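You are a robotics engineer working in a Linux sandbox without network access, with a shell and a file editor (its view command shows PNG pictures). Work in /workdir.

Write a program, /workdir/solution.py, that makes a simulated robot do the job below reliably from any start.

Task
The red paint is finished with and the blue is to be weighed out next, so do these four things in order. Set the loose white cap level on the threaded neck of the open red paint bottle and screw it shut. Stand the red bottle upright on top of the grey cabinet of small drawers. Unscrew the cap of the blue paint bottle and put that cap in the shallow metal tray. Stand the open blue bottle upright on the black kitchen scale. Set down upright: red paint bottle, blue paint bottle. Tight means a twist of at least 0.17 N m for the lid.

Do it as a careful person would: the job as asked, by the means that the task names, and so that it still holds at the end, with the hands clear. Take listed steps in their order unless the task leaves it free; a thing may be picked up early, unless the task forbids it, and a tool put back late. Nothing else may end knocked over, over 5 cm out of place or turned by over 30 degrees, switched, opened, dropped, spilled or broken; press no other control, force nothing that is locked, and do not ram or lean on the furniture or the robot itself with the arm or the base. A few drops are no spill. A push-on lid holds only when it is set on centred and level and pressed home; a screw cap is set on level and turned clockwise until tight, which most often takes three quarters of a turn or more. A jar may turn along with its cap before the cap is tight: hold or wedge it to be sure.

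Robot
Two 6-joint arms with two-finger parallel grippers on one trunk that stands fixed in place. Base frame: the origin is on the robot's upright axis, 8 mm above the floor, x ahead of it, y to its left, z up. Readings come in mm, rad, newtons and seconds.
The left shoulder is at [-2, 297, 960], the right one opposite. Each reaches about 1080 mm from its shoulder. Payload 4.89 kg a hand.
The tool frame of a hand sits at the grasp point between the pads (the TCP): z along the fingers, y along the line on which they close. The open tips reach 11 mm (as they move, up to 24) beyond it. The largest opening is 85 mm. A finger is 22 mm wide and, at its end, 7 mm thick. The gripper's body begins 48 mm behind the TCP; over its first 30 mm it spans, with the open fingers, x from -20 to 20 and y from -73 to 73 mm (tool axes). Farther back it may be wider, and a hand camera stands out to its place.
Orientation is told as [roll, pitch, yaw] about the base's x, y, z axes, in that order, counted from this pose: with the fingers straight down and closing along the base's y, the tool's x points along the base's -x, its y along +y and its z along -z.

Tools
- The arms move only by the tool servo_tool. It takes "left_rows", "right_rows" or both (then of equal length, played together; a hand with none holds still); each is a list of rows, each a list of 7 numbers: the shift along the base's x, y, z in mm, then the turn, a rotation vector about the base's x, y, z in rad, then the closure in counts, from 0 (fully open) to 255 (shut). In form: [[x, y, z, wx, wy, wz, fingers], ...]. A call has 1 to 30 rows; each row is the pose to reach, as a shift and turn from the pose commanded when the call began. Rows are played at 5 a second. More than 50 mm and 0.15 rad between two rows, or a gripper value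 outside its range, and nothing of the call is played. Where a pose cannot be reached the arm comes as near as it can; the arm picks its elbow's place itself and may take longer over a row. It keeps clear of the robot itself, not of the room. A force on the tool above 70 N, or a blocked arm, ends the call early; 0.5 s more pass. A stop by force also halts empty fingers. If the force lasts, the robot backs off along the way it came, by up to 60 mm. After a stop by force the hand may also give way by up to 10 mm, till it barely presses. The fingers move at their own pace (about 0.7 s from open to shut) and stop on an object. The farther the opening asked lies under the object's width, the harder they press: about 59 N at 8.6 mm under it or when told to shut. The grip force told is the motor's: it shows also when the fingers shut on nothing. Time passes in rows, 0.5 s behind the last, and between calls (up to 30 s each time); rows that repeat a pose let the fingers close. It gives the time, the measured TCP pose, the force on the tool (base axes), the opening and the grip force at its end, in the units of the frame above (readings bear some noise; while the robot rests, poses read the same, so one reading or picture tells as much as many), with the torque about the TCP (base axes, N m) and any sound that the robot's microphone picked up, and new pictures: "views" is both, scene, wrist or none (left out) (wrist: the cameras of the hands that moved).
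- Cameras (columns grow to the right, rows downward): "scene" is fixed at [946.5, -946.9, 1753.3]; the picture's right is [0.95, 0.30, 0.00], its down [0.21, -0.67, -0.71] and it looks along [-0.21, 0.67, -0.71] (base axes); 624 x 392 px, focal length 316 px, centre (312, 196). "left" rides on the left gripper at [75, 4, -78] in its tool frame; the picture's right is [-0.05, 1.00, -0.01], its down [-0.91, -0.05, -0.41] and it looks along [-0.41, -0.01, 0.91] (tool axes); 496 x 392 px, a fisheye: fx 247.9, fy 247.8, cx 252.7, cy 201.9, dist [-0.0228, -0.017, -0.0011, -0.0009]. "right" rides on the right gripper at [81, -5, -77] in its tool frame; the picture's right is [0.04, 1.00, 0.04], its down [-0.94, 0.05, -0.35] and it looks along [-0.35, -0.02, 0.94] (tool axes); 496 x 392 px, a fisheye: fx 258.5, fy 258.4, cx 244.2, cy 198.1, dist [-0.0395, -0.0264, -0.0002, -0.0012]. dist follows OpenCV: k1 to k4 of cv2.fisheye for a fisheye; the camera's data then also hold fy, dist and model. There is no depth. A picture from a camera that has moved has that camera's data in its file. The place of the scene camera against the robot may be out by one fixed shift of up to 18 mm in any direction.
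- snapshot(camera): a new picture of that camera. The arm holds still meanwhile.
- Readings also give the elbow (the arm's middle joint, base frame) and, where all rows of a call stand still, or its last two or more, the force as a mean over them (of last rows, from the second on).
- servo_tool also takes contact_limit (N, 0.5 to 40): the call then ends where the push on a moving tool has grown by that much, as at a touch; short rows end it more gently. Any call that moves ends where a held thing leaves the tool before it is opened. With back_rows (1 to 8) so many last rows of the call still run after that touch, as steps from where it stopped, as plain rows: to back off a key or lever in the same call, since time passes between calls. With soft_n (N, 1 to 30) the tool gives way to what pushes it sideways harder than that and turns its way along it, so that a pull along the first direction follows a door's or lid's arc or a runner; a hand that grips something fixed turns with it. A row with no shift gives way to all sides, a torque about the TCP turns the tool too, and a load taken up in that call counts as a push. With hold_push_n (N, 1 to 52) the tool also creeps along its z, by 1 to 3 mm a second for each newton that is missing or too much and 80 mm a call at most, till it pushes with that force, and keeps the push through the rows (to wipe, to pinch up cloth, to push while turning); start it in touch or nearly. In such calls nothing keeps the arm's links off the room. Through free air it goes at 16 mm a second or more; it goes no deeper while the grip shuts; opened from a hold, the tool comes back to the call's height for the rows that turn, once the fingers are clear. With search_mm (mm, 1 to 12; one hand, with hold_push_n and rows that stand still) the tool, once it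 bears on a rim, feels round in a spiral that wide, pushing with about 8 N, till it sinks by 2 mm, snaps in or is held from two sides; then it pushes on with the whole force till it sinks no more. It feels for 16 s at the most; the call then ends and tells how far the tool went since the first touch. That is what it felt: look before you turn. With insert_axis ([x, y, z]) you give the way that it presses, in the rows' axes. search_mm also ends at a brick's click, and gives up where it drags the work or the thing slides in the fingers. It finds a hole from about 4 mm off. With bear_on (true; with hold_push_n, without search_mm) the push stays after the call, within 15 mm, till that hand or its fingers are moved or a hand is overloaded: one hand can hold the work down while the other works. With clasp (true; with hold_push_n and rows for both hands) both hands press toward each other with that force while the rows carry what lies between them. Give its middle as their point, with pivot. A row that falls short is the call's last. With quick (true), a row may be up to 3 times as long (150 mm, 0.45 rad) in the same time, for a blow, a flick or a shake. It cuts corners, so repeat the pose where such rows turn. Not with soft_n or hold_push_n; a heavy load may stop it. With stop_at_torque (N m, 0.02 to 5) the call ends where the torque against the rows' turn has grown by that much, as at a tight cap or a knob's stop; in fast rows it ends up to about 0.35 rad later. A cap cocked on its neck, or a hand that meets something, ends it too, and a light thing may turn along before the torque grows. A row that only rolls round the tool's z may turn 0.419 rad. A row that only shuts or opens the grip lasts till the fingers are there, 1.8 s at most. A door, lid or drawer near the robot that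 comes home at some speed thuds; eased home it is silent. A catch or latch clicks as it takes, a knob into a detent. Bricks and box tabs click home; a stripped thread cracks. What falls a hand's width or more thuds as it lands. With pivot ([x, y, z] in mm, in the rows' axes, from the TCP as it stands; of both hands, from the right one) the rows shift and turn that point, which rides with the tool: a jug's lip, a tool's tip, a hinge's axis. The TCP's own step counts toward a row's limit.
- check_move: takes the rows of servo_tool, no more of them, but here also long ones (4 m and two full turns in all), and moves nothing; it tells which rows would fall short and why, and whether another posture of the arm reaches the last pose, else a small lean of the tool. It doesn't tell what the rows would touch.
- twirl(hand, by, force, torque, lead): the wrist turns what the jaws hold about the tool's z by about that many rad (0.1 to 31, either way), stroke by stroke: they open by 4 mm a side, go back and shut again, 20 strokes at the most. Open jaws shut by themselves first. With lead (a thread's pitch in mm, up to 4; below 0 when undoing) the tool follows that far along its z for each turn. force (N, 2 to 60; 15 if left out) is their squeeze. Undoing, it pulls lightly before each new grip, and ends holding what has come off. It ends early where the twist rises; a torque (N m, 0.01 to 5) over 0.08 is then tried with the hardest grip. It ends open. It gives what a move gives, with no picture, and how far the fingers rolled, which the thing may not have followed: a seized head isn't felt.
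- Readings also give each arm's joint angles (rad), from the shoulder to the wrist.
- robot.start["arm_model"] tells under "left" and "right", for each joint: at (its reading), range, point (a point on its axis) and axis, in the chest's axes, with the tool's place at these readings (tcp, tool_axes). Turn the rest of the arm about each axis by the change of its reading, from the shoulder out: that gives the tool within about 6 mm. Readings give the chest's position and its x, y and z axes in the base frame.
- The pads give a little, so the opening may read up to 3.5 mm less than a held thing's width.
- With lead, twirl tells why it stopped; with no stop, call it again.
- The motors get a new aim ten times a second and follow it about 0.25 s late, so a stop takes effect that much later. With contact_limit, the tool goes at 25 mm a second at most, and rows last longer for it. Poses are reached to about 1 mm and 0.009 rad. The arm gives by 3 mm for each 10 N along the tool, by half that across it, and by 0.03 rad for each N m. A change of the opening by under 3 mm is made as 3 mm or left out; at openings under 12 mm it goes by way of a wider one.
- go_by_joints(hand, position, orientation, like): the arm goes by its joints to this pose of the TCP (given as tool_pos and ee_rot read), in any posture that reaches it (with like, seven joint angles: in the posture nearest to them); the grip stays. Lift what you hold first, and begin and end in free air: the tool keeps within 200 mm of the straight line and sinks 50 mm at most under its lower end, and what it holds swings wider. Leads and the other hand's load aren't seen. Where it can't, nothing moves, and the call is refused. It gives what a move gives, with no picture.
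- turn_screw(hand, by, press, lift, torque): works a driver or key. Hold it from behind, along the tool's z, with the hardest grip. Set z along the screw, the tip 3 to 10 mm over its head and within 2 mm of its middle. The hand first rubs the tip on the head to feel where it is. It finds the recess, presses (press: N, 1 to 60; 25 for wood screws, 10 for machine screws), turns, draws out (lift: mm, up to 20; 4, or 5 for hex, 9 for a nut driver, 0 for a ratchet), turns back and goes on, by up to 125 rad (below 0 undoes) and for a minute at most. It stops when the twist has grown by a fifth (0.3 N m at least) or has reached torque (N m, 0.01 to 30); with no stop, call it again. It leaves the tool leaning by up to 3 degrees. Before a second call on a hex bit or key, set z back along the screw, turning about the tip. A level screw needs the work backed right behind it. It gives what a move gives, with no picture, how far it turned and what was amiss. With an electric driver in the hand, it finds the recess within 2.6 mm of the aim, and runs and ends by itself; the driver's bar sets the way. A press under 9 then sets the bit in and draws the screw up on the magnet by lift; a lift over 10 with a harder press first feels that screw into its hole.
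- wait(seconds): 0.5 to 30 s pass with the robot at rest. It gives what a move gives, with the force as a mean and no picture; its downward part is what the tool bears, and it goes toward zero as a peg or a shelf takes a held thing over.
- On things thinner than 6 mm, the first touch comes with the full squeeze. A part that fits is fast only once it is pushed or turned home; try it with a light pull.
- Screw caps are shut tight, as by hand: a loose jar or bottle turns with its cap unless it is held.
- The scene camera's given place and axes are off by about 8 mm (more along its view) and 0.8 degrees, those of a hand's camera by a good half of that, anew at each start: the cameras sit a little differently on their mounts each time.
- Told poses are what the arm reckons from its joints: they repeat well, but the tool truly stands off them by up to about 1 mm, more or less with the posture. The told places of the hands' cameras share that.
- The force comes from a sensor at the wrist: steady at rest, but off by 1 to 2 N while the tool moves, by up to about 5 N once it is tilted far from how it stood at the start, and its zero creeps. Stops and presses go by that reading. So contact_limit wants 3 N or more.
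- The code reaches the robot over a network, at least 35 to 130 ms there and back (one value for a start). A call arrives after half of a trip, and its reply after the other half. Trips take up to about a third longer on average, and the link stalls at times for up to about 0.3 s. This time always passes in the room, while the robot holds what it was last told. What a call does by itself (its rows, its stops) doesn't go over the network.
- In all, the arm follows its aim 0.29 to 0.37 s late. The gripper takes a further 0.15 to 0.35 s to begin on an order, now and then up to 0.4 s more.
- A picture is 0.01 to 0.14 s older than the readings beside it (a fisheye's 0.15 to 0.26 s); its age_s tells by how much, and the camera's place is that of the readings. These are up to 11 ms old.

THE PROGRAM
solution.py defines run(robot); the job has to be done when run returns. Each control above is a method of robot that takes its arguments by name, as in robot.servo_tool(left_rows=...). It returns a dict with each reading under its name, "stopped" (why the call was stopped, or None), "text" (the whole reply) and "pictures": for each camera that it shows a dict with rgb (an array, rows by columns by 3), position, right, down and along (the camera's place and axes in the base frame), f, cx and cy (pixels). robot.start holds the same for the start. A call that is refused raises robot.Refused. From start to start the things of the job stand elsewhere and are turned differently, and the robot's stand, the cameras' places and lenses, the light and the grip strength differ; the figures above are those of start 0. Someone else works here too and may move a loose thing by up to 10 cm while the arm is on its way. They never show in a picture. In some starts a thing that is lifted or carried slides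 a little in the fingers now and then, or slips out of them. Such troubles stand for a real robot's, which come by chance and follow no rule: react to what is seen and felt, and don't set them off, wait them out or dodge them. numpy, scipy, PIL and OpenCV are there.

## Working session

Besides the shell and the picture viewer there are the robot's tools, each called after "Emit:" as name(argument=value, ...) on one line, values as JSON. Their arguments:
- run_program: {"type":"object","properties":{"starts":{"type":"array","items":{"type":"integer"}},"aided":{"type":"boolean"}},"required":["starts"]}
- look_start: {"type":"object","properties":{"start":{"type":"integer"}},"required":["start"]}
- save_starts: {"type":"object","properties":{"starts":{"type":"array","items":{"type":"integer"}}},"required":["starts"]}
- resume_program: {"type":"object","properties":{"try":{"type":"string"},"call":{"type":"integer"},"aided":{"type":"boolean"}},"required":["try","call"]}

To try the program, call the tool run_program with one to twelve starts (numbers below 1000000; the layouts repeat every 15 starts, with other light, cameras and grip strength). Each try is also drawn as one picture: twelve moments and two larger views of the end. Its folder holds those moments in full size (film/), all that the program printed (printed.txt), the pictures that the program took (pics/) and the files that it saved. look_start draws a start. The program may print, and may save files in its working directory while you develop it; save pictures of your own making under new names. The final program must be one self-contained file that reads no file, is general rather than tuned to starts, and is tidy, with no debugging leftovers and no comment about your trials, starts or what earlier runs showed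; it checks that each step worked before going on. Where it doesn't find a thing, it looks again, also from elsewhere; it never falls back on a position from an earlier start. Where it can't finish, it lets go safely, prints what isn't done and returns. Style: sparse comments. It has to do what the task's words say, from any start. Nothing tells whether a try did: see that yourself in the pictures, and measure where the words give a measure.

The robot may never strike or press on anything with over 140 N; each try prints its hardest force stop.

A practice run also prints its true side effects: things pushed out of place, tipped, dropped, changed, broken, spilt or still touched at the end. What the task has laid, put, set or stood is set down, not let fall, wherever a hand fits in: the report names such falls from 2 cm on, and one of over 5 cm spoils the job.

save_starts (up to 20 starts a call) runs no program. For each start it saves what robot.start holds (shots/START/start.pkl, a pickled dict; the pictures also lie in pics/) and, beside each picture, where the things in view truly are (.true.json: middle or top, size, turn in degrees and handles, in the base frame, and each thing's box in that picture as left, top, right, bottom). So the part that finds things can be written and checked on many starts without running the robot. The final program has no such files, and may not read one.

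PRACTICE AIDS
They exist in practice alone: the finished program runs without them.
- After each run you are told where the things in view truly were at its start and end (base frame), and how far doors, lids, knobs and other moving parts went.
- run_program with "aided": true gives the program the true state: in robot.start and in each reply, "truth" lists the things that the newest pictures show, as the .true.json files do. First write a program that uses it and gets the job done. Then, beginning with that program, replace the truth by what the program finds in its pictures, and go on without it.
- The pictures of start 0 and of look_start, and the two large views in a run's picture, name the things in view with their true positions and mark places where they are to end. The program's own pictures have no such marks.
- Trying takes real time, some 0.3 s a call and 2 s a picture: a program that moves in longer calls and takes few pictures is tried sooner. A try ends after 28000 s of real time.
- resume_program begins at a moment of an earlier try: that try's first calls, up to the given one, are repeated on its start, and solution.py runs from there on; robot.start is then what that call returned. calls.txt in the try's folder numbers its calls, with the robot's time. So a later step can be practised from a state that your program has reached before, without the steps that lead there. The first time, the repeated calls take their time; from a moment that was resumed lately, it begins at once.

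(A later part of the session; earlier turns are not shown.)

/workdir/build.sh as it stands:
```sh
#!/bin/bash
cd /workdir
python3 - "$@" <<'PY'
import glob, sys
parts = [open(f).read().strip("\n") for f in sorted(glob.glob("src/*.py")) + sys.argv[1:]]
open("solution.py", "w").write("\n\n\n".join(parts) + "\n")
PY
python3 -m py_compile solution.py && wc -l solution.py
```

Emit:
run_program(starts=[84,85,86], aided=true)

```text
start 84: the program ran to its end; ended at 682 s after 223 calls; force stops 0; side effects: none; picture: runs/036_start84/film.png
truly, at the start (base frame, mm): red paint bottle middle [832.0, -234.0, 855.0], turned -127.0 degrees; small parts cabinet top top [796.0, 48.0, 1106.0], turned -48.0 degrees; blue paint bottle middle [668.0, -102.0, 855.0], turned -57.0 degrees; scrap tray middle [1133.0, -535.0, 817.0], turned -58.0 degrees; kitchen scale pan top [911.0, -401.0, 824.0], turned 53.0 degrees; top left small parts cabinet drawer middle [695.0, 153.0, 1054.0], slid to 0.0 (shut 0.0, open 125.0); model brick middle [733.0, 44.0, 1041.0], turned 140.0 degrees; model brick middle [741.0, 79.0, 1041.0], turned 154.0 degrees; top second small parts cabinet drawer middle [760.0, 81.0, 1054.0], slid to 0.0 (shut 0.0, open 125.0); second left small parts cabinet drawer middle [695.0, 153.0, 981.0], slid to -0.0 (shut 0.0, open 125.0)
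truly, at the end (base frame, mm): red paint bottle middle [792.0, 41.0, 1155.0], turned -101.0 degrees; small parts cabinet top top [796.0, 48.0, 1106.0], turned -48.0 degrees; blue paint bottle middle [910.0, -402.0, 873.0], turned -88.0 degrees; scrap tray middle [1132.0, -533.0, 817.0], turned -58.0 degrees; kitchen scale pan top [911.0, -401.0, 824.0], turned 53.0 degrees; kitchen scale middle [925.0, -412.0, 815.0], turned 53.0 degrees; top right small parts cabinet drawer middle [889.0, -64.0, 1054.0], slid to 0.0 (shut 0.0, open 125.0); kitchen scale tare button middle [1027.0, -419.0, 825.0], slid to -0.0 (shut 0.0, open 2.0); second right small parts cabinet drawer middle [889.0, -64.0, 981.0], slid to 0.0 (shut 0.0, open 125.0); lid middle [1077.0, -239.0, 900.0], turned -79.0 degrees; lid middle [1122.0, -285.0, 900.0], turned -67.0 degrees; top left small parts cabinet drawer middle [695.0, 153.0, 1054.0], slid to 0.0 (shut 0.0, open 125.0); top third small parts cabinet drawer middle [825.0, 9.0, 1054.0], slid to 0.0 (shut 0.0, open 125.0); third right small parts cabinet drawer middle [889.0, -64.0, 908.0], slid to 0.0 (shut 0.0, open 125.0); violet paint bottle middle [1077.0, -239.0, 855.0], turned -79.0 degrees
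truly, parts that move: top left small parts cabinet drawer slides from 0 (shut) to 125 (open) mm: 0 at the start, 0 to 0 on the way, 0 at the end; top second small parts cabinet drawer slides from 0 (shut) to 125 (open) mm: 0 at the start, 0 to 0 on the way, 0 at the end; second left small parts cabinet drawer slides from 0 (shut) to 125 (open) mm: -0 at the start, -0 to -0 on the way, -0 at the end; top third small parts cabinet drawer slides from 0 (shut) to 125 (open) mm: 0 at the start, 0 to 0 on the way, 0 at the end; second second small parts cabinet drawer slides from 0 (shut) to 125 (open) mm: 0 at the start, 0 to 0 on the way, 0 at the end; second third small parts cabinet drawer slides from 0 (shut) to 125 (open) mm: 0 at the start, 0 to 0 on the way, 0 at the end; top right small parts cabinet drawer slides from 0 (shut) to 125 (open) mm: 0 at the start, 0 to 0 on the way, 0 at the end; third second small parts cabinet drawer slides from 0 (shut) to 125 (open) mm: 0 at the start, 0 to 0 on the way, 0 at the end
SHOVED: red make_room 90
cap_red: the red bottle has moved
SHOVED: red pick 27
SHOVED: red hold 94
cap_red: the left hand has no clear way
SHOVED: cap pick 68
SHOVED: blue pick 90
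SHOVED: blue hold 22
uncap_blue: the left hand has no clear way
SHOVED: tray lay_in_tray 16
SHOVED: scale move_bottle 82
Done.

start 85: the program ran to its end; ended at 630 s after 205 calls; force stops 0; side effects: none; picture: runs/036_start85/film.png
truly, at the start (base frame, mm): red paint bottle middle [482.0, -224.0, 845.0], turned -78.0 degrees; small parts cabinet top top [656.0, -392.0, 1096.0], turned -86.0 degrees; blue paint bottle middle [445.0, -395.0, 845.0], turned -94.0 degrees; scrap tray middle [599.0, -964.0, 807.0], turned -161.0 degrees; kitchen scale pan top [495.0, -683.0, 814.0], turned 3.0 degrees; model brick middle [604.0, -357.0, 1030.0], turned 102.0 degrees; top third small parts cabinet drawer middle [655.0, -440.0, 1043.0], slid to 0.0 (shut 0.0, open 125.0); top second small parts cabinet drawer middle [647.0, -344.0, 1043.0], slid to 0.0 (shut 0.0, open 125.0); top right small parts cabinet drawer middle [662.0, -537.0, 1043.0], slid to 0.0 (shut 0.0, open 125.0); top left small parts cabinet drawer middle [639.0, -247.0, 1043.0], slid to 0.0 (shut 0.0, open 125.0); lid middle [445.0, -395.0, 889.0], turned -94.0 degrees; model brick middle [611.0, -453.0, 957.0], turned 81.0 degrees
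truly, at the end (base frame, mm): red paint bottle middle [648.0, -395.0, 1145.0], turned -97.0 degrees; small parts cabinet top top [656.0, -392.0, 1096.0], turned -86.0 degrees; blue paint bottle middle [498.0, -683.0, 863.0], turned -109.0 degrees; scrap tray middle [599.0, -964.0, 807.0], turned -161.0 degrees; kitchen scale pan top [495.0, -683.0, 814.0], turned 3.0 degrees; top right small parts cabinet drawer middle [662.0, -537.0, 1043.0], slid to 0.0 (shut 0.0, open 125.0); second right small parts cabinet drawer middle [662.0, -537.0, 970.0], slid to 0.0 (shut 0.0, open 125.0); top third small parts cabinet drawer middle [655.0, -440.0, 1043.0], slid to 0.0 (shut 0.0, open 125.0); lid middle [648.0, -395.0, 1189.0], turned 50.0 degrees; model brick middle [611.0, -453.0, 957.0], turned 81.0 degrees; second third small parts cabinet drawer middle [655.0, -440.0, 970.0], slid to 0.0 (shut 0.0, open 125.0); third right small parts cabinet drawer middle [662.0, -537.0, 897.0], slid to 0.0 (shut 0.0, open 125.0); model brick middle [604.0, -357.0, 1030.0], turned 102.0 degrees; lid middle [703.0, -664.0, 889.0], turned -5.0 degrees; top second small parts cabinet drawer middle [647.0, -344.0, 1043.0], slid to 0.0 (shut 0.0, open 125.0); lid middle [703.0, -730.0, 889.0], turned -73.0 degrees
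truly, parts that move: top third small parts cabinet drawer slides from 0 (shut) to 125 (open) mm: 0 at the start, 0 to 0 on the way, 0 at the end; top second small parts cabinet drawer slides from 0 (shut) to 125 (open) mm: 0 at the start, 0 to 0 on the way, 0 at the end; top right small parts cabinet drawer slides from 0 (shut) to 125 (open) mm: 0 at the start, 0 to 0 on the way, 0 at the end; top left small parts cabinet drawer slides from 0 (shut) to 125 (open) mm: 0 at the start, 0 to 0 on the way, 0 at the end; second second small parts cabinet drawer slides from 0 (shut) to 125 (open) mm: 0 at the start, 0 to 0 on the way, 0 at the end; second third small parts cabinet drawer slides from 0 (shut) to 125 (open) mm: 0 at the start, 0 to 0 on the way, 0 at the end; second left small parts cabinet drawer slides from 0 (shut) to 125 (open) mm: -0 at the start, -0 to -0 on the way, -0 at the end; third second small parts cabinet drawer slides from 0 (shut) to 125 (open) mm: 0 at the start, 0 to 0 on the way, 0 at the end
SHOVED: red make_room 31
SHOVED: red hold 19
cap_red: the red bottle has moved
SHOVED: cap pick 37
SHOVED: blue hold 44
uncap_blue: the blue bottle has moved
SHOVED: tray lay_in_tray 20
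SHOVED: scale move_bottle 61
Done.

start 86: the program ran to its end; ended at 625 s after 212 calls; force stops 0; side effects: none; picture: runs/036_start86/film.png
truly, at the start (base frame, mm): red paint bottle middle [724.0, -126.0, 848.0], turned -21.0 degrees; small parts cabinet top top [737.0, 109.0, 1099.0], turned -49.0 degrees; blue paint bottle middle [734.0, -201.0, 848.0], turned -150.0 degrees; scrap tray middle [1074.0, -409.0, 810.0], turned 34.0 degrees; kitchen scale pan top [844.0, -346.0, 817.0], turned 29.0 degrees; top left small parts cabinet drawer middle [638.0, 215.0, 1047.0], slid to 0.0 (shut 0.0, open 125.0); model brick middle [691.0, 97.0, 1033.0], turned 144.0 degrees; top second small parts cabinet drawer middle [702.0, 142.0, 1047.0], slid to 0.0 (shut 0.0, open 125.0); second left small parts cabinet drawer middle [638.0, 215.0, 974.0], slid to -0.0 (shut 0.0, open 125.0)
truly, at the end (base frame, mm): red paint bottle middle [734.0, 101.0, 1148.0], turned -6.0 degrees; small parts cabinet top top [737.0, 109.0, 1099.0], turned -49.0 degrees; blue paint bottle middle [840.0, -348.0, 866.0], turned -168.0 degrees; scrap tray middle [1071.0, -412.0, 810.0], turned 34.0 degrees; kitchen scale pan top [844.0, -346.0, 817.0], turned 29.0 degrees; top left small parts cabinet drawer middle [638.0, 215.0, 1047.0], slid to 0.0 (shut 0.0, open 125.0); kitchen scale middle [853.0, -362.0, 808.0], turned 29.0 degrees; kitchen scale tare button middle [943.0, -410.0, 818.0], slid to -0.0 (shut 0.0, open 2.0); second left small parts cabinet drawer middle [638.0, 215.0, 974.0], slid to -0.0 (shut 0.0, open 125.0); third left small parts cabinet drawer middle [638.0, 215.0, 901.0], slid to 0.0 (shut 0.0, open 125.0); lid middle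 [1035.0, -184.0, 892.0], turned -48.0 degrees; foam offcut middle [1037.0, -420.0, 808.0], turned 31.0 degrees; top right small parts cabinet drawer middle [829.0, -4.0, 1047.0], slid to 0.0 (shut 0.0, open 125.0); lid middle [1092.0, -253.0, 892.0], turned -27.0 degrees; top second small parts cabinet drawer middle [702.0, 142.0, 1047.0], slid to 0.0 (shut 0.0, open 125.0); lid middle [1076.0, -393.0, 811.0], turned -172.0 degrees
truly, parts that move: top left small parts cabinet drawer slides from 0 (shut) to 125 (open) mm: 0 at the start, 0 to 0 on the way, 0 at the end; top second small parts cabinet drawer slides from 0 (shut) to 125 (open) mm: 0 at the start, 0 to 0 on the way, 0 at the end; second left small parts cabinet drawer slides from 0 (shut) to 125 (open) mm: -0 at the start, -0 to -0 on the way, -0 at the end; second second small parts cabinet drawer slides from 0 (shut) to 125 (open) mm: 0 at the start, 0 to 0 on the way, 0 at the end; third left small parts cabinet drawer slides from 0 (shut) to 125 (open) mm: 0 at the start, 0 to 0 on the way, 0 at the end; top third small parts cabinet drawer slides from 0 (shut) to 125 (open) mm: 0 at the start, 0 to 0 on the way, 0 at the end; second third small parts cabinet drawer slides from 0 (shut) to 125 (open) mm: 0 at the start, 0 to 0 on the way, 0 at the end; top right small parts cabinet drawer slides from 0 (shut) to 125 (open) mm: 0 at the start, 0 to 0 on the way, 0 at the end
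SHOVED: red make_room 44
SHOVED: red pick 83
SHOVED: red hold 19
cap_red: the red bottle has moved
SHOVED: cap pick 90
SHOVED: blue make_room 78
SHOVED: blue hold 96
uncap_blue: the blue bottle has moved
SHOVED: scale move_bottle 91
Done.
```

```bash
cd /workdir && ./build.sh && cp solution.py solution_v2.py && grep -h "seat_cap\|cap_red>twirl" runs/036_start84/log.txt | cut -c1-150
```

```text
1707 solution.py
96 t279 cap_red>seat_cap>travel r 9  [538   4 949] w 23.0 gf 20 
97 t282 cap_red>seat_cap>feel r 25  [538   3 930] w 23.0 gf 20 STOP touch
98 t287 cap_red>seat_cap r 3 {'hold_push_n': 8, 'search_mm': 7} [539   2 921] w 23.0 gf 20 STOP stopped in row 3 (right hand): it sank and bears again
99 t289 cap_red>seat_cap>release>grip r 1  [538   2 921] w 32.3 gf 0 
100 t290 cap_red>seat_cap>line r 1  [539   2 921] w 32.3 gf 0 
101 t318 cap_red>twirl r 0 {'by': 12, 'force': 30, 'lead': 4.0, 'torque': 0.32} [538   2 918] w 35.2 gf 0 STOP the twist at the wrist rose to the torq
```

Emit:
run_program(starts=[87,88,89,90,91,92,93,94,95,96], aided=false)

```text
start 87: the program ran to its end; ended at 484 s after 159 calls; force stops 0; side effects: none; picture: runs/037_start87/film.png
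truly, at the start (base frame, mm): red paint bottle middle [750.0, -211.0, 854.0], turned -36.0 degrees; small parts cabinet top top [750.0, 74.0, 1105.0], turned -48.0 degrees; blue paint bottle middle [710.0, -59.0, 854.0], turned 178.0 degrees; scrap tray middle [1047.0, -431.0, 816.0], turned -146.0 degrees; kitchen scale pan top [845.0, -357.0, 823.0], turned 51.0 degrees; top left small parts cabinet drawer middle [648.0, 178.0, 1053.0], slid to 0.0 (shut 0.0, open 125.0); top second small parts cabinet drawer middle [714.0, 106.0, 1053.0], slid to 0.0 (shut 0.0, open 125.0)
truly, at the end (base frame, mm): red paint bottle middle [745.0, 65.0, 1154.0], turned -21.0 degrees; small parts cabinet top top [750.0, 74.0, 1105.0], turned -48.0 degrees; blue paint bottle middle [843.0, -357.0, 872.0], turned 162.0 degrees; scrap tray middle [1043.0, -430.0, 816.0], turned -147.0 degrees; kitchen scale pan top [845.0, -357.0, 823.0], turned 51.0 degrees; kitchen scale middle [859.0, -368.0, 814.0], turned 51.0 degrees; top left small parts cabinet drawer middle [648.0, 178.0, 1053.0], slid to 0.0 (shut 0.0, open 125.0); kitchen scale tare button middle [960.0, -379.0, 824.0], slid to -0.0 (shut 0.0, open 2.0); second left small parts cabinet drawer middle [648.0, 178.0, 980.0], slid to -0.0 (shut 0.0, open 125.0); top right small parts cabinet drawer middle [844.0, -37.0, 1053.0], slid to 0.0 (shut 0.0, open 125.0); foam offcut middle [1020.0, -456.0, 814.0], turned -50.0 degrees; lid middle [1033.0, -437.0, 817.0], turned 99.0 degrees; lid middle [1026.0, -190.0, 898.0], turned -67.0 degrees; foam offcut middle [1037.0, -416.0, 814.0], turned -97.0 degrees; lid middle [1083.0, -240.0, 898.0], turned -34.0 degrees; second right small parts cabinet drawer middle [844.0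, -37.0, 980.0], slid to 0.0 (shut 0.0, open 125.0)
truly, parts that move: top left small parts cabinet drawer slides from 0 (shut) to 125 (open) mm: 0 at the start, 0 to 0 on the way, 0 at the end; top second small parts cabinet drawer slides from 0 (shut) to 125 (open) mm: 0 at the start, 0 to 0 on the way, 0 at the end; second left small parts cabinet drawer slides from 0 (shut) to 125 (open) mm: -0 at the start, -0 to -0 on the way, -0 at the end; second second small parts cabinet drawer slides from 0 (shut) to 125 (open) mm: 0 at the start, 0 to 0 on the way, 0 at the end; third left small parts cabinet drawer slides from 0 (shut) to 125 (open) mm: 0 at the start, 0 to 0 on the way, 0 at the end; bottom left small parts cabinet drawer slides from 0 (shut) to 125 (open) mm: 0 at the start, 0 to 0 on the way, 0 at the end; third second small parts cabinet drawer slides from 0 (shut) to 125 (open) mm: 0 at the start, 0 to 0 on the way, 0 at the end; top third small parts cabinet drawer slides from 0 (shut) to 125 (open) mm: 0 at the start, 0 to 0 on the way, 0 at the end
Done.

start 88: the program ran to its end; ended at 507 s after 162 calls; force stops 0; side effects: none; picture: runs/037_start88/film.png
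truly, at the start (base frame, mm): red paint bottle middle [530.0, -540.0, 856.0], turned 115.0 degrees; small parts cabinet top top [649.0, -458.0, 1107.0], turned -90.0 degrees; blue paint bottle middle [464.0, -374.0, 856.0], turned -51.0 degrees; scrap tray middle [508.0, -1086.0, 818.0], turned -96.0 degrees; kitchen scale pan top [429.0, -733.0, 825.0], turned -14.0 degrees; top right small parts cabinet drawer middle [645.0, -603.0, 1055.0], slid to 0.0 (shut 0.0, open 125.0); top third small parts cabinet drawer middle [644.0, -506.0, 1055.0], slid to 0.0 (shut 0.0, open 125.0); model brick middle [599.0, -419.0, 1042.0], turned 98.0 degrees; model brick middle [600.0, -516.0, 969.0], turned 77.0 degrees; top second small parts cabinet drawer middle [644.0, -409.0, 1055.0], slid to 0.0 (shut 0.0, open 125.0); second right small parts cabinet drawer middle [645.0, -603.0, 982.0], slid to 0.0 (shut 0.0, open 125.0); second third small parts cabinet drawer middle [644.0, -506.0, 982.0], slid to 0.0 (shut 0.0, open 125.0); second second small parts cabinet drawer middle [644.0, -409.0, 982.0], slid to 0.0 (shut 0.0, open 125.0); top left small parts cabinet drawer middle [643.0, -312.0, 1055.0], slid to 0.0 (shut 0.0, open 125.0)
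truly, at the end (base frame, mm): red paint bottle middle [639.0, -460.0, 1156.0], turned 82.0 degrees; small parts cabinet top top [649.0, -458.0, 1107.0], turned -90.0 degrees; blue paint bottle middle [429.0, -733.0, 874.0], turned -96.0 degrees; scrap tray middle [508.0, -1086.0, 818.0], turned -96.0 degrees; kitchen scale pan top [429.0, -733.0, 825.0], turned -14.0 degrees; top right small parts cabinet drawer middle [645.0, -603.0, 1055.0], slid to 0.0 (shut 0.0, open 125.0); kitchen scale tare button middle [457.0, -847.0, 826.0], slid to -0.0 (shut 0.0, open 2.0); kitchen scale middle [424.0, -750.0, 816.0], turned -14.0 degrees; second right small parts cabinet drawer middle [645.0, -603.0, 982.0], slid to 0.0 (shut 0.0, open 125.0); lid middle [678.0, -807.0, 900.0], turned -33.0 degrees; lid middle [670.0, -726.0, 900.0], turned -33.0 degrees; lid middle [692.0, -872.0, 900.0], turned -91.0 degrees; top third small parts cabinet drawer middle [644.0, -506.0, 1055.0], slid to 0.0 (shut 0.0, open 125.0); model brick middle [600.0, -516.0, 969.0], turned 77.0 degrees; third right small parts cabinet drawer middle [645.0, -603.0, 909.0], slid to 0.0 (shut 0.0, open 125.0); sand paint bottle middle [678.0, -807.0, 856.0], turned -33.0 degrees
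truly, parts that move: top right small parts cabinet drawer slides from 0 (shut) to 125 (open) mm: 0 at the start, 0 to 0 on the way, 0 at the end; top third small parts cabinet drawer slides from 0 (shut) to 125 (open) mm: 0 at the start, 0 to 0 on the way, 0 at the end; top second small parts cabinet drawer slides from 0 (shut) to 125 (open) mm: 0 at the start, 0 to 0 on the way, 0 at the end; second right small parts cabinet drawer slides from 0 (shut) to 125 (open) mm: 0 at the start, 0 to 0 on the way, 0 at the end; second third small parts cabinet drawer slides from 0 (shut) to 125 (open) mm: 0 at the start, 0 to 0 on the way, 0 at the end; second second small parts cabinet drawer slides from 0 (shut) to 125 (open) mm: 0 at the start, 0 to 0 on the way, 0 at the end; top left small parts cabinet drawer slides from 0 (shut) to 125 (open) mm: 0 at the start, 0 to 0 on the way, 0 at the end; second left small parts cabinet drawer slides from 0 (shut) to 125 (open) mm: -0 at the start, -0 to -0 on the way, -0 at the end
Done.

start 89: the program ran to its end; ended at 436 s after 147 calls; force stops 0; side effects: none; picture: runs/037_start89/film.png
truly, at the start (base frame, mm): red paint bottle middle [638.0, -231.0, 850.0], turned -94.0 degrees; small parts cabinet top top [720.0, 39.0, 1101.0], turned -51.0 degrees; blue paint bottle middle [684.0, -102.0, 850.0], turned 46.0 degrees; scrap tray middle [1036.0, -586.0, 812.0], turned 18.0 degrees; kitchen scale pan top [766.0, -335.0, 819.0], turned 22.0 degrees; top left small parts cabinet drawer middle [624.0, 148.0, 1049.0], slid to 0.0 (shut 0.0, open 125.0); model brick middle [657.0, 37.0, 1036.0], turned 137.0 degrees; top second small parts cabinet drawer middle [685.0, 73.0, 1049.0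], slid to 0.0 (shut 0.0, open 125.0); model brick middle [679.0, 67.0, 1036.0], turned 162.0 degrees; second left small parts cabinet drawer middle [624.0, 148.0, 976.0], slid to -0.0 (shut 0.0, open 125.0); second second small parts cabinet drawer middle [685.0, 73.0, 976.0], slid to 0.0 (shut 0.0, open 125.0); top third small parts cabinet drawer middle [747.0, -2.0, 1049.0], slid to 0.0 (shut 0.0, open 125.0)
truly, at the end (base frame, mm): red paint bottle middle [714.0, 32.0, 1150.0], turned -60.0 degrees; small parts cabinet top top [720.0, 39.0, 1101.0], turned -51.0 degrees; blue paint bottle middle [767.0, -334.0, 868.0], turned 32.0 degrees; scrap tray middle [1031.0, -589.0, 812.0], turned 17.0 degrees; kitchen scale pan top [766.0, -335.0, 819.0], turned 22.0 degrees; kitchen scale middle [772.0, -352.0, 810.0], turned 22.0 degrees; kitchen scale tare button middle [856.0, -411.0, 820.0], slid to -0.0 (shut 0.0, open 2.0); top right small parts cabinet drawer middle [809.0, -77.0, 1049.0], slid to 0.0 (shut 0.0, open 125.0); top left small parts cabinet drawer middle [624.0, 148.0, 1049.0], slid to 0.0 (shut 0.0, open 125.0); second right small parts cabinet drawer middle [809.0, -77.0, 976.0], slid to 0.0 (shut 0.0, open 125.0); second left small parts cabinet drawer middle [624.0, 148.0, 976.0], slid to -0.0 (shut 0.0, open 125.0); lid middle [1013.0, -241.0, 895.0], turned -75.0 degrees; lid middle [972.0, -170.0, 895.0], turned -49.0 degrees; lid middle [1060.0, -287.0, 895.0], turned -61.0 degrees; top third small parts cabinet drawer middle [747.0, -2.0, 1049.0], slid to 0.0 (shut 0.0, open 125.0); third right small parts cabinet drawer middle [809.0, -77.0, 903.0], slid to 0.0 (shut 0.0, open 125.0)
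truly, parts that move: top left small parts cabinet drawer slides from 0 (shut) to 125 (open) mm: 0 at the start, 0 to 0 on the way, 0 at the end; top second small parts cabinet drawer slides from 0 (shut) to 125 (open) mm: 0 at the start, 0 to 0 on the way, 0 at the end; second left small parts cabinet drawer slides from 0 (shut) to 125 (open) mm: -0 at the start, -0 to -0 on the way, -0 at the end; second second small parts cabinet drawer slides from 0 (shut) to 125 (open) mm: 0 at the start, 0 to 0 on the way, 0 at the end; top third small parts cabinet drawer slides from 0 (shut) to 125 (open) mm: 0 at the start, 0 to 0 on the way, 0 at the end; third left small parts cabinet drawer slides from 0 (shut) to 125 (open) mm: 0 at the start, 0 to 0 on the way, 0 at the end; bottom left small parts cabinet drawer slides from 0 (shut) to 125 (open) mm: 0 at the start, 0 to 0 on the way, 0 at the end; third second small parts cabinet drawer slides from 0 (shut) to 125 (open) mm: 0 at the start, 0 to 0 on the way, 0 at the end
Done.

start 90: the program ran to its end; ended at 493 s after 163 calls; force stops 0; side effects: none; picture: runs/037_start90/film.png
truly, at the start (base frame, mm): red paint bottle middle [566.0, 84.0, 841.0], turned -4.0 degrees; small parts cabinet top top [756.0, 82.0, 1092.0], turned -45.0 degrees; blue paint bottle middle [616.0, -92.0, 841.0], turned -23.0 degrees; scrap tray middle [1093.0, -483.0, 803.0], turned -165.0 degrees; kitchen scale pan top [883.0, -303.0, 810.0], turned 38.0 degrees; top left small parts cabinet drawer middle [650.0, 181.0, 1040.0], slid to 0.0 (shut 0.0, open 125.0); model brick middle [689.0, 114.0, 1027.0], turned -169.0 degrees; top second small parts cabinet drawer middle [718.0, 113.0, 1040.0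], slid to 0.0 (shut 0.0, open 125.0); second left small parts cabinet drawer middle [650.0, 181.0, 967.0], slid to -0.0 (shut 0.0, open 125.0); lid middle [616.0, -92.0, 886.0], turned -23.0 degrees
truly, at the end (base frame, mm): red paint bottle middle [750.0, 76.0, 1142.0], turned -19.0 degrees; small parts cabinet top top [756.0, 82.0, 1092.0], turned -45.0 degrees; blue paint bottle middle [882.0, -302.0, 860.0], turned -38.0 degrees; scrap tray middle [1091.0, -486.0, 803.0], turned -163.0 degrees; kitchen scale pan top [883.0, -303.0, 810.0], turned 38.0 degrees; top right small parts cabinet drawer middle [856.0, -24.0, 1040.0], slid to 0.0 (shut 0.0, open 125.0); kitchen scale middle [894.0, -317.0, 801.0], turned 38.0 degrees; kitchen scale tare button middle [990.0, -351.0, 812.0], slid to -0.0 (shut 0.0, open 2.0); second right small parts cabinet drawer middle [856.0, -24.0, 967.0], slid to 0.0 (shut 0.0, open 125.0); top left small parts cabinet drawer middle [650.0, 181.0, 1040.0], slid to 0.0 (shut 0.0, open 125.0); lid middle [1075.0, -198.0, 886.0], turned -38.0 degrees; lid middle [1035.0, -144.0, 886.0], turned 0.0 degrees; second left small parts cabinet drawer middle [650.0, 181.0, 967.0], slid to -0.0 (shut 0.0, open 125.0); top third small parts cabinet drawer middle [787.0, 44.0, 1040.0], slid to 0.0 (shut 0.0, open 125.0); lid middle [1136.0, -255.0, 886.0], turned -38.0 degrees; third right small parts cabinet drawer middle [856.0, -24.0, 894.0], slid to 0.0 (shut 0.0, open 125.0)
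truly, parts that move: top left small parts cabinet drawer slides from 0 (shut) to 125 (open) mm: 0 at the start, 0 to 0 on the way, 0 at the end; top second small parts cabinet drawer slides from 0 (shut) to 125 (open) mm: 0 at the start, 0 to 0 on the way, 0 at the end; second left small parts cabinet drawer slides from 0 (shut) to 125 (open) mm: -0 at the start, -0 to -0 on the way, -0 at the end; third left small parts cabinet drawer slides from 0 (shut) to 125 (open) mm: 0 at the start, 0 to 0 on the way, 0 at the end; second second small parts cabinet drawer slides from 0 (shut) to 125 (open) mm: 0 at the start, 0 to 0 on the way, 0 at the end; bottom left small parts cabinet drawer slides from 0 (shut) to 125 (open) mm: 0 at the start, 0 to 0 on the way, 0 at the end; third second small parts cabinet drawer slides from 0 (shut) to 125 (open) mm: 0 at the start, 0 to 0 on the way, 0 at the end; top third small parts cabinet drawer slides from 0 (shut) to 125 (open) mm: 0 at the start, 0 to 0 on the way, 0 at the end
Done.

start 91: the program ran to its end; ended at 488 s after 164 calls; force stops 0; side effects: none; picture: runs/037_start91/film.png
truly, at the start (base frame, mm): red paint bottle middle [597.0, -38.0, 850.0], turned -108.0 degrees; small parts cabinet top top [738.0, 84.0, 1101.0], turned -44.0 degrees; blue paint bottle middle [998.0, -240.0, 850.0], turned -113.0 degrees; scrap tray middle [1122.0, -471.0, 812.0], turned -122.0 degrees; kitchen scale pan top [927.0, -346.0, 819.0], turned 36.0 degrees; top left small parts cabinet drawer middle [629.0, 181.0, 1049.0], slid to 0.0 (shut 0.0, open 125.0); model brick middle [676.0, 75.0, 1036.0], turned 144.0 degrees; top second small parts cabinet drawer middle [700.0, 114.0, 1049.0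], slid to 0.0 (shut 0.0, open 125.0); second left small parts cabinet drawer middle [629.0, 181.0, 976.0], slid to -0.0 (shut 0.0, open 125.0); second second small parts cabinet drawer middle [700.0, 114.0, 976.0], slid to 0.0 (shut 0.0, open 125.0)
truly, at the end (base frame, mm): red paint bottle middle [734.0, 75.0, 1150.0], turned -91.0 degrees; small parts cabinet top top [738.0, 84.0, 1101.0], turned -44.0 degrees; blue paint bottle middle [926.0, -346.0, 868.0], turned -98.0 degrees; scrap tray middle [1120.0, -474.0, 812.0], turned -122.0 degrees; kitchen scale pan top [927.0, -346.0, 819.0], turned 36.0 degrees; kitchen scale middle [938.0, -360.0, 810.0], turned 36.0 degrees; top left small parts cabinet drawer middle [629.0, 181.0, 1049.0], slid to 0.0 (shut 0.0, open 125.0); kitchen scale tare button middle [1033.0, -397.0, 820.0], slid to -0.0 (shut 0.0, open 2.0); second left small parts cabinet drawer middle [629.0, 181.0, 976.0], slid to -0.0 (shut 0.0, open 125.0); third left small parts cabinet drawer middle [629.0, 181.0, 903.0], slid to 0.0 (shut 0.0, open 125.0); foam offcut middle [1108.0, -465.0, 811.0], turned -77.0 degrees; foam offcut middle [1110.0, -508.0, 811.0], turned -25.0 degrees; lid middle [1057.0, -187.0, 895.0], turned -25.0 degrees
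truly, parts that move: top left small parts cabinet drawer slides from 0 (shut) to 125 (open) mm: 0 at the start, 0 to 0 on the way, 0 at the end; top second small parts cabinet drawer slides from 0 (shut) to 125 (open) mm: 0 at the start, 0 to 0 on the way, 0 at the end; second left small parts cabinet drawer slides from 0 (shut) to 125 (open) mm: -0 at the start, -0 to -0 on the way, -0 at the end; second second small parts cabinet drawer slides from 0 (shut) to 125 (open) mm: 0 at the start, 0 to 0 on the way, 0 at the end; third left small parts cabinet drawer slides from 0 (shut) to 125 (open) mm: 0 at the start, 0 to 0 on the way, 0 at the end; bottom left small parts cabinet drawer slides from 0 (shut) to 125 (open) mm: 0 at the start, 0 to 0 on the way, 0 at the end; third second small parts cabinet drawer slides from 0 (shut) to 125 (open) mm: 0 at the start, 0 to 0 on the way, 0 at the end; top third small parts cabinet drawer slides from 0 (shut) to 125 (open) mm: 0 at the start, 0 to 0 on the way, 0 at the end
Done.

start 92: the program ran to its end; ended at 496 s after 154 calls; force stops 0; side effects: none; picture: runs/037_start92/film.png
truly, at the start (base frame, mm): red paint bottle middle [403.0, -474.0, 855.0], turned 40.0 degrees; small parts cabinet top top [637.0, -396.0, 1106.0], turned -85.0 degrees; blue paint bottle middle [517.0, -383.0, 855.0], turned -140.0 degrees; scrap tray middle [548.0, -990.0, 817.0], turned -162.0 degrees; kitchen scale pan top [498.0, -718.0, 824.0], turned -14.0 degrees; model brick middle [584.0, -362.0, 1040.0], turned 103.0 degrees; top left small parts cabinet drawer middle [618.0, -252.0, 1053.0], slid to 0.0 (shut 0.0, open 125.0); top third small parts cabinet drawer middle [637.0, -445.0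, 1053.0], slid to 0.0 (shut 0.0, open 125.0); top second small parts cabinet drawer middle [627.0, -348.0, 1053.0], slid to 0.0 (shut 0.0, open 125.0); top right small parts cabinet drawer middle [646.0, -542.0, 1053.0], slid to 0.0 (shut 0.0, open 125.0); second left small parts cabinet drawer middle [618.0, -252.0, 980.0], slid to -0.0 (shut 0.0, open 125.0); second third small parts cabinet drawer middle [637.0, -445.0, 980.0], slid to 0.0 (shut 0.0, open 125.0); second second small parts cabinet drawer middle [627.0, -348.0, 980.0], slid to 0.0 (shut 0.0, open 125.0); lid middle [517.0, -383.0, 899.0], turned -140.0 degrees
truly, at the end (base frame, mm): red paint bottle middle [629.0, -399.0, 1155.0], turned 57.0 degrees; small parts cabinet top top [637.0, -396.0, 1106.0], turned -85.0 degrees; blue paint bottle middle [498.0, -715.0, 873.0], turned 131.0 degrees; scrap tray middle [548.0, -990.0, 817.0], turned -162.0 degrees; kitchen scale pan top [498.0, -718.0, 824.0], turned -14.0 degrees; top right small parts cabinet drawer middle [646.0, -542.0, 1053.0], slid to 0.0 (shut 0.0, open 125.0); second right small parts cabinet drawer middle [646.0, -542.0, 980.0], slid to 0.0 (shut 0.0, open 125.0); top third small parts cabinet drawer middle [637.0, -445.0, 1053.0], slid to 0.0 (shut 0.0, open 125.0); lid middle [629.0, -399.0, 1199.0], turned 97.0 degrees; second third small parts cabinet drawer middle [637.0, -445.0, 980.0], slid to 0.0 (shut 0.0, open 125.0); third right small parts cabinet drawer middle [646.0, -542.0, 907.0], slid to 0.0 (shut 0.0, open 125.0); model brick middle [584.0, -362.0, 1040.0], turned 103.0 degrees; top second small parts cabinet drawer middle [627.0, -348.0, 1053.0], slid to 0.0 (shut 0.0, open 125.0); third third small parts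 cabinet drawer middle [637.0, -445.0, 907.0], slid to 0.0 (shut 0.0, open 125.0); lid middle [722.0, -713.0, 899.0], turned -7.0 degrees; kitchen scale middle [493.0, -735.0, 815.0], turned -14.0 degrees
truly, parts that move: top left small parts cabinet drawer slides from 0 (shut) to 125 (open) mm: 0 at the start, 0 to 0 on the way, 0 at the end; top third small parts cabinet drawer slides from 0 (shut) to 125 (open) mm: 0 at the start, 0 to 0 on the way, 0 at the end; top second small parts cabinet drawer slides from 0 (shut) to 125 (open) mm: 0 at the start, 0 to 0 on the way, 0 at the end; top right small parts cabinet drawer slides from 0 (shut) to 125 (open) mm: 0 at the start, 0 to 0 on the way, 0 at the end; second left small parts cabinet drawer slides from 0 (shut) to 125 (open) mm: -0 at the start, -0 to -0 on the way, -0 at the end; second third small parts cabinet drawer slides from 0 (shut) to 125 (open) mm: 0 at the start, 0 to 0 on the way, 0 at the end; second second small parts cabinet drawer slides from 0 (shut) to 125 (open) mm: 0 at the start, 0 to 0 on the way, 0 at the end; third second small parts cabinet drawer slides from 0 (shut) to 125 (open) mm: 0 at the start, 0 to 0 on the way, 0 at the end
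Done.

start 93: the program ran to its end; ended at 468 s after 148 calls; force stops 0; side effects: none; picture: runs/037_start93/film.png
truly, at the start (base frame, mm): red paint bottle middle [706.0, -243.0, 843.0], turned 35.0 degrees; small parts cabinet top top [777.0, 77.0, 1094.0], turned -46.0 degrees; blue paint bottle middle [701.0, -29.0, 843.0], turned 100.0 degrees; scrap tray middle [1028.0, -526.0, 805.0], turned 174.0 degrees; kitchen scale pan top [871.0, -344.0, 812.0], turned 51.0 degrees; top left small parts cabinet drawer middle [673.0, 179.0, 1041.0], slid to 0.0 (shut 0.0, open 125.0)
truly, at the end (base frame, mm): red paint bottle middle [775.0, 68.0, 1143.0], turned 63.0 degrees; small parts cabinet top top [777.0, 77.0, 1094.0], turned -46.0 degrees; blue paint bottle middle [871.0, -346.0, 861.0], turned 85.0 degrees; scrap tray middle [1026.0, -527.0, 805.0], turned 174.0 degrees; kitchen scale pan top [871.0, -344.0, 812.0], turned 51.0 degrees; kitchen scale middle [884.0, -356.0, 803.0], turned 51.0 degrees; kitchen scale tare button middle [986.0, -367.0, 813.0], slid to -0.0 (shut 0.0, open 2.0); top right small parts cabinet drawer middle [874.0, -31.0, 1041.0], slid to 0.0 (shut 0.0, open 125.0); top left small parts cabinet drawer middle [673.0, 179.0, 1041.0], slid to 0.0 (shut 0.0, open 125.0); foam offcut middle [992.0, -533.0, 803.0], turned -89.0 degrees; second right small parts cabinet drawer middle [874.0, -31.0, 968.0], slid to 0.0 (shut 0.0, open 125.0); second left small parts cabinet drawer middle [673.0, 179.0, 968.0], slid to -0.0 (shut 0.0, open 125.0); lid middle [1060.0, -177.0, 887.0], turned -11.0 degrees; foam offcut middle [1028.0, -513.0, 803.0], turned -139.0 degrees; lid middle [1038.0, -536.0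, 806.0], turned 71.0 degrees; lid middle [1117.0, -235.0, 887.0], turned -72.0 degrees
truly, parts that move: top left small parts cabinet drawer slides from 0 (shut) to 125 (open) mm: 0 at the start, 0 to 0 on the way, 0 at the end; second left small parts cabinet drawer slides from 0 (shut) to 125 (open) mm: -0 at the start, -0 to -0 on the way, -0 at the end; top second small parts cabinet drawer slides from 0 (shut) to 125 (open) mm: 0 at the start, 0 to 0 on the way, 0 at the end; top third small parts cabinet drawer slides from 0 (shut) to 125 (open) mm: 0 at the start, 0 to 0 on the way, 0 at the end; second second small parts cabinet drawer slides from 0 (shut) to 125 (open) mm: 0 at the start, 0 to 0 on the way, 0 at the end; second third small parts cabinet drawer slides from 0 (shut) to 125 (open) mm: 0 at the start, 0 to 0 on the way, 0 at the end; top right small parts cabinet drawer slides from 0 (shut) to 125 (open) mm: 0 at the start, 0 to 0 on the way, 0 at the end; third second small parts cabinet drawer slides from 0 (shut) to 125 (open) mm: 0 at the start, 0 to 0 on the way, 0 at the end
Done.

start 94: the program ran to its end; ended at 466 s after 155 calls; force stops 0; side effects: none; picture: runs/037_start94/film.png
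truly, at the start (base frame, mm): red paint bottle middle [651.0, -259.0, 846.0], turned 7.0 degrees; small parts cabinet top top [761.0, -9.0, 1097.0], turned -50.0 degrees; blue paint bottle middle [745.0, -294.0, 846.0], turned -69.0 degrees; scrap tray middle [1002.0, -655.0, 808.0], turned 39.0 degrees; kitchen scale pan top [844.0, -416.0, 815.0], turned 36.0 degrees; top left small parts cabinet drawer middle [665.0, 100.0, 1045.0], slid to 0.0 (shut 0.0, open 125.0); model brick middle [683.0, 12.0, 1032.0], turned 170.0 degrees
truly, at the end (base frame, mm): red paint bottle middle [756.0, -18.0, 1146.0], turned 40.0 degrees; small parts cabinet top top [761.0, -9.0, 1097.0], turned -50.0 degrees; blue paint bottle middle [844.0, -417.0, 864.0], turned -87.0 degrees; scrap tray middle [1000.0, -658.0, 808.0], turned 39.0 degrees; kitchen scale pan top [844.0, -416.0, 815.0], turned 36.0 degrees; kitchen scale middle [854.0, -431.0, 806.0], turned 36.0 degrees; kitchen scale tare button middle [949.0, -468.0, 816.0], slid to -0.0 (shut 0.0, open 2.0); top right small parts cabinet drawer middle [850.0, -124.0, 1045.0], slid to 0.0 (shut 0.0, open 125.0); lid middle [1058.0, -319.0, 891.0], turned -2.0 degrees; lid middle [1016.0, -266.0, 891.0], turned -72.0 degrees; second right small parts cabinet drawer middle [850.0, -124.0, 972.0], slid to 0.0 (shut 0.0, open 125.0); lid middle [1105.0, -368.0, 891.0], turned -53.0 degrees; lid middle [1001.0, -633.0, 809.0], turned -88.0 degrees; foam offcut middle [968.0, -670.0, 807.0], turned 36.0 degrees; foam offcut middle [1023.0, -629.0, 807.0], turned 137.0 degrees; sand paint bottle middle [1058.0, -319.0, 846.0], turned -2.0 degrees
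truly, parts that move: top left small parts cabinet drawer slides from 0 (shut) to 125 (open) mm: 0 at the start, 0 to 0 on the way, 0 at the end; second left small parts cabinet drawer slides from 0 (shut) to 125 (open) mm: -0 at the start, -0 to -0 on the way, -0 at the end; top second small parts cabinet drawer slides from 0 (shut) to 125 (open) mm: 0 at the start, 0 to 0 on the way, 0 at the end; top third small parts cabinet drawer slides from 0 (shut) to 125 (open) mm: 0 at the start, 0 to 0 on the way, 0 at the end; second second small parts cabinet drawer slides from 0 (shut) to 125 (open) mm: 0 at the start, 0 to 0 on the way, 0 at the end; second third small parts cabinet drawer slides from 0 (shut) to 125 (open) mm: 0 at the start, 0 to 0 on the way, 0 at the end; top right small parts cabinet drawer slides from 0 (shut) to 125 (open) mm: 0 at the start, 0 to 0 on the way, 0 at the end; third second small parts cabinet drawer slides from 0 (shut) to 125 (open) mm: 0 at the start, 0 to 0 on the way, 0 at the end
Done.

start 95: the program ran to its end; ended at 632 s after 200 calls; force stops 0; side effects: none; picture: runs/037_start95/film.png
truly, at the start (base frame, mm): red paint bottle middle [527.0, -699.0, 855.0], turned 46.0 degrees; small parts cabinet top top [641.0, -420.0, 1106.0], turned -88.0 degrees; blue paint bottle middle [406.0, -598.0, 855.0], turned 92.0 degrees; scrap tray middle [469.0, -1117.0, 817.0], turned 73.0 degrees; kitchen scale pan top [421.0, -901.0, 824.0], turned 19.0 degrees; model brick middle [590.0, -383.0, 1040.0], turned 100.0 degrees; top second small parts cabinet drawer middle [634.0, -371.0, 1053.0], slid to 0.0 (shut 0.0, open 125.0); top left small parts cabinet drawer middle [631.0, -275.0, 1053.0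], slid to 0.0 (shut 0.0, open 125.0); top third small parts cabinet drawer middle [638.0, -468.0, 1053.0], slid to 0.0 (shut 0.0, open 125.0)
truly, at the end (base frame, mm): red paint bottle middle [633.0, -423.0, 1155.0], turned 71.0 degrees; small parts cabinet top top [641.0, -420.0, 1106.0], turned -88.0 degrees; blue paint bottle middle [425.0, -899.0, 873.0], turned 67.0 degrees; scrap tray middle [470.0, -1119.0, 817.0], turned 73.0 degrees; kitchen scale pan top [421.0, -901.0, 824.0], turned 19.0 degrees; top right small parts cabinet drawer middle [641.0, -565.0, 1053.0], slid to 0.0 (shut 0.0, open 125.0); kitchen scale middle [427.0, -918.0, 815.0], turned 19.0 degrees; second right small parts cabinet drawer middle [641.0, -565.0, 980.0], slid to 0.0 (shut 0.0, open 125.0); lid middle [697.0, -871.0, 899.0], turned -56.0 degrees; kitchen scale tare button middle [507.0, -981.0, 825.0], slid to -0.0 (shut 0.0, open 2.0); lid middle [680.0, -937.0, 899.0], turned -120.0 degrees; third right small parts cabinet drawer middle [641.0, -565.0, 907.0], slid to 0.0 (shut 0.0, open 125.0); violet paint bottle middle [697.0, -871.0, 855.0], turned -56.0 degrees; sand paint bottle middle [680.0, -937.0, 855.0], turned -120.0 degrees; lid middle [690.0, -1018.0, 899.0], turned -72.0 degrees; top third small parts cabinet drawer middle [638.0, -468.0, 1053.0], slid to 0.0 (shut 0.0, open 125.0)
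truly, parts that move: top second small parts cabinet drawer slides from 0 (shut) to 125 (open) mm: 0 at the start, 0 to 0 on the way, 0 at the end; top left small parts cabinet drawer slides from 0 (shut) to 125 (open) mm: 0 at the start, 0 to 0 on the way, 0 at the end; top third small parts cabinet drawer slides from 0 (shut) to 125 (open) mm: 0 at the start, 0 to 0 on the way, 0 at the end; second second small parts cabinet drawer slides from 0 (shut) to 125 (open) mm: 0 at the start, 0 to 0 on the way, 0 at the end; second left small parts cabinet drawer slides from 0 (shut) to 125 (open) mm: -0 at the start, -0 to -0 on the way, -0 at the end; second third small parts cabinet drawer slides from 0 (shut) to 125 (open) mm: 0 at the start, 0 to 0 on the way, 0 at the end; top right small parts cabinet drawer slides from 0 (shut) to 125 (open) mm: 0 at the start, 0 to 0 on the way, 0 at the end; third second small parts cabinet drawer slides from 0 (shut) to 125 (open) mm: 0 at the start, 0 to 0 on the way, 0 at the end
weigh_blue: the load has slipped out of the fingers
Done.

start 96: the program ran to its end; ended at 457 s after 152 calls; force stops 0; side effects: none; picture: runs/037_start96/film.png
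truly, at the start (base frame, mm): red paint bottle middle [679.0, -131.0, 842.0], turned -111.0 degrees; small parts cabinet top top [712.0, 145.0, 1093.0], turned -44.0 degrees; blue paint bottle middle [597.0, -113.0, 842.0], turned -140.0 degrees; scrap tray middle [1061.0, -503.0, 804.0], turned -140.0 degrees; kitchen scale pan top [867.0, -297.0, 811.0], turned 38.0 degrees; top left small parts cabinet drawer middle [603.0, 242.0, 1041.0], slid to 0.0 (shut 0.0, open 125.0); model brick middle [658.0, 131.0, 1028.0], turned 144.0 degrees; top second small parts cabinet drawer middle [673.0, 175.0, 1041.0], slid to 0.0 (shut 0.0, open 125.0); model brick middle [667.0, 169.0, 1028.0], turned 169.0 degrees; second left small parts cabinet drawer middle [603.0, 242.0, 968.0], slid to -0.0 (shut 0.0, open 125.0); top third small parts cabinet drawer middle [743.0, 108.0, 1041.0], slid to 0.0 (shut 0.0, open 125.0); second second small parts cabinet drawer middle [673.0, 175.0, 968.0], slid to 0.0 (shut 0.0, open 125.0); lid middle [597.0, -113.0, 887.0], turned -140.0 degrees
truly, at the end (base frame, mm): red paint bottle middle [703.0, 138.0, 1142.0], turned -99.0 degrees; small parts cabinet top top [712.0, 145.0, 1093.0], turned -44.0 degrees; blue paint bottle middle [866.0, -296.0, 860.0], turned -154.0 degrees; scrap tray middle [1061.0, -503.0, 804.0], turned -140.0 degrees; kitchen scale pan top [867.0, -297.0, 811.0], turned 38.0 degrees; top left small parts cabinet drawer middle [603.0, 242.0, 1041.0], slid to 0.0 (shut 0.0, open 125.0); second left small parts cabinet drawer middle [603.0, 242.0, 968.0], slid to -0.0 (shut 0.0, open 125.0); kitchen scale middle [878.0, -311.0, 802.0], turned 38.0 degrees; kitchen scale tare button middle [974.0,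 -344.0, 812.0], slid to -0.0 (shut 0.0, open 2.0); third left small parts cabinet drawer middle [603.0, 242.0, 895.0], slid to 0.0 (shut 0.0, open 125.0); top second small parts cabinet drawer middle [673.0, 175.0, 1041.0], slid to 0.0 (shut 0.0, open 125.0); top right small parts cabinet drawer middle [813.0, 41.0, 1041.0], slid to 0.0 (shut 0.0, open 125.0); lid middle [1048.0, -126.0, 887.0], turned -2.0 degrees; model brick middle [658.0, 131.0, 1028.0], turned 144.0 degrees; second second small parts cabinet drawer middle [673.0, 175.0, 968.0], slid to 0.0 (shut 0.0, open 125.0); lid middle [1096.0, -181.0, 887.0], turned -85.0 degrees
truly, parts that move: top left small parts cabinet drawer slides from 0 (shut) to 125 (open) mm: 0 at the start, 0 to 0 on the way, 0 at the end; top second small parts cabinet drawer slides from 0 (shut) to 125 (open) mm: 0 at the start, 0 to 0 on the way, 0 at the end; second left small parts cabinet drawer slides from 0 (shut) to 125 (open) mm: -0 at the start, -0 to -0 on the way, -0 at the end; top third small parts cabinet drawer slides from 0 (shut) to 125 (open) mm: 0 at the start, 0 to 0 on the way, 0 at the end; second second small parts cabinet drawer slides from 0 (shut) to 125 (open) mm: 0 at the start, 0 to 0 on the way, 0 at the end; third left small parts cabinet drawer slides from 0 (shut) to 125 (open) mm: 0 at the start, 0 to 0 on the way, 0 at the end; bottom left small parts cabinet drawer slides from 0 (shut) to 125 (open) mm: 0 at the start, 0 to 0 on the way, 0 at the end; second third small parts cabinet drawer slides from 0 (shut) to 125 (open) mm: 0 at the start, 0 to 0 on the way, 0 at the end
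Done.
```

```bash
cd /workdir
python3 dev/ends.py 037 87:1043,-430,816:745,65,1154:843,-357,872 88:508,-1086,818:639,-460,1156:429,-733,874 89:1031,-589,812:714,32,1150:767,-334,868 90:1091,-486,803:750,76,1142:882,-302,860 91:1120,-474,812:734,75,1150:926,-346,868 92:548,-990,817:629,-399,1155:498,-715,873 93:1026,-527,805:775,68,1143:871,-346,861 94:1000,-658,808:756,-18,1146:844,-417,864 95:470,-1119,817:633,-423,1155:425,-899,873 96:1061,-503,804:703,138,1142:866,-296,860
python3 - <<'E'
import cv2,numpy as np,glob
fs=sorted(glob.glob('runs/037_start95/pics/*right.png'))[-20:]
ims=[]
for f in fs:
    im=cv2.resize(cv2.imread(f),(298,235),interpolation=cv2.INTER_AREA); cv2.putText(im,f.split('/')[-1][:3],(3,14),0,0.5,(0,255,255),1); ims.append(im)
cv2.imwrite('/tmp/m.png',np.vstack([np.hstack(ims[i:i+5]) for i in (0,5,10,15)]))
E
```

```text
(no output)
```

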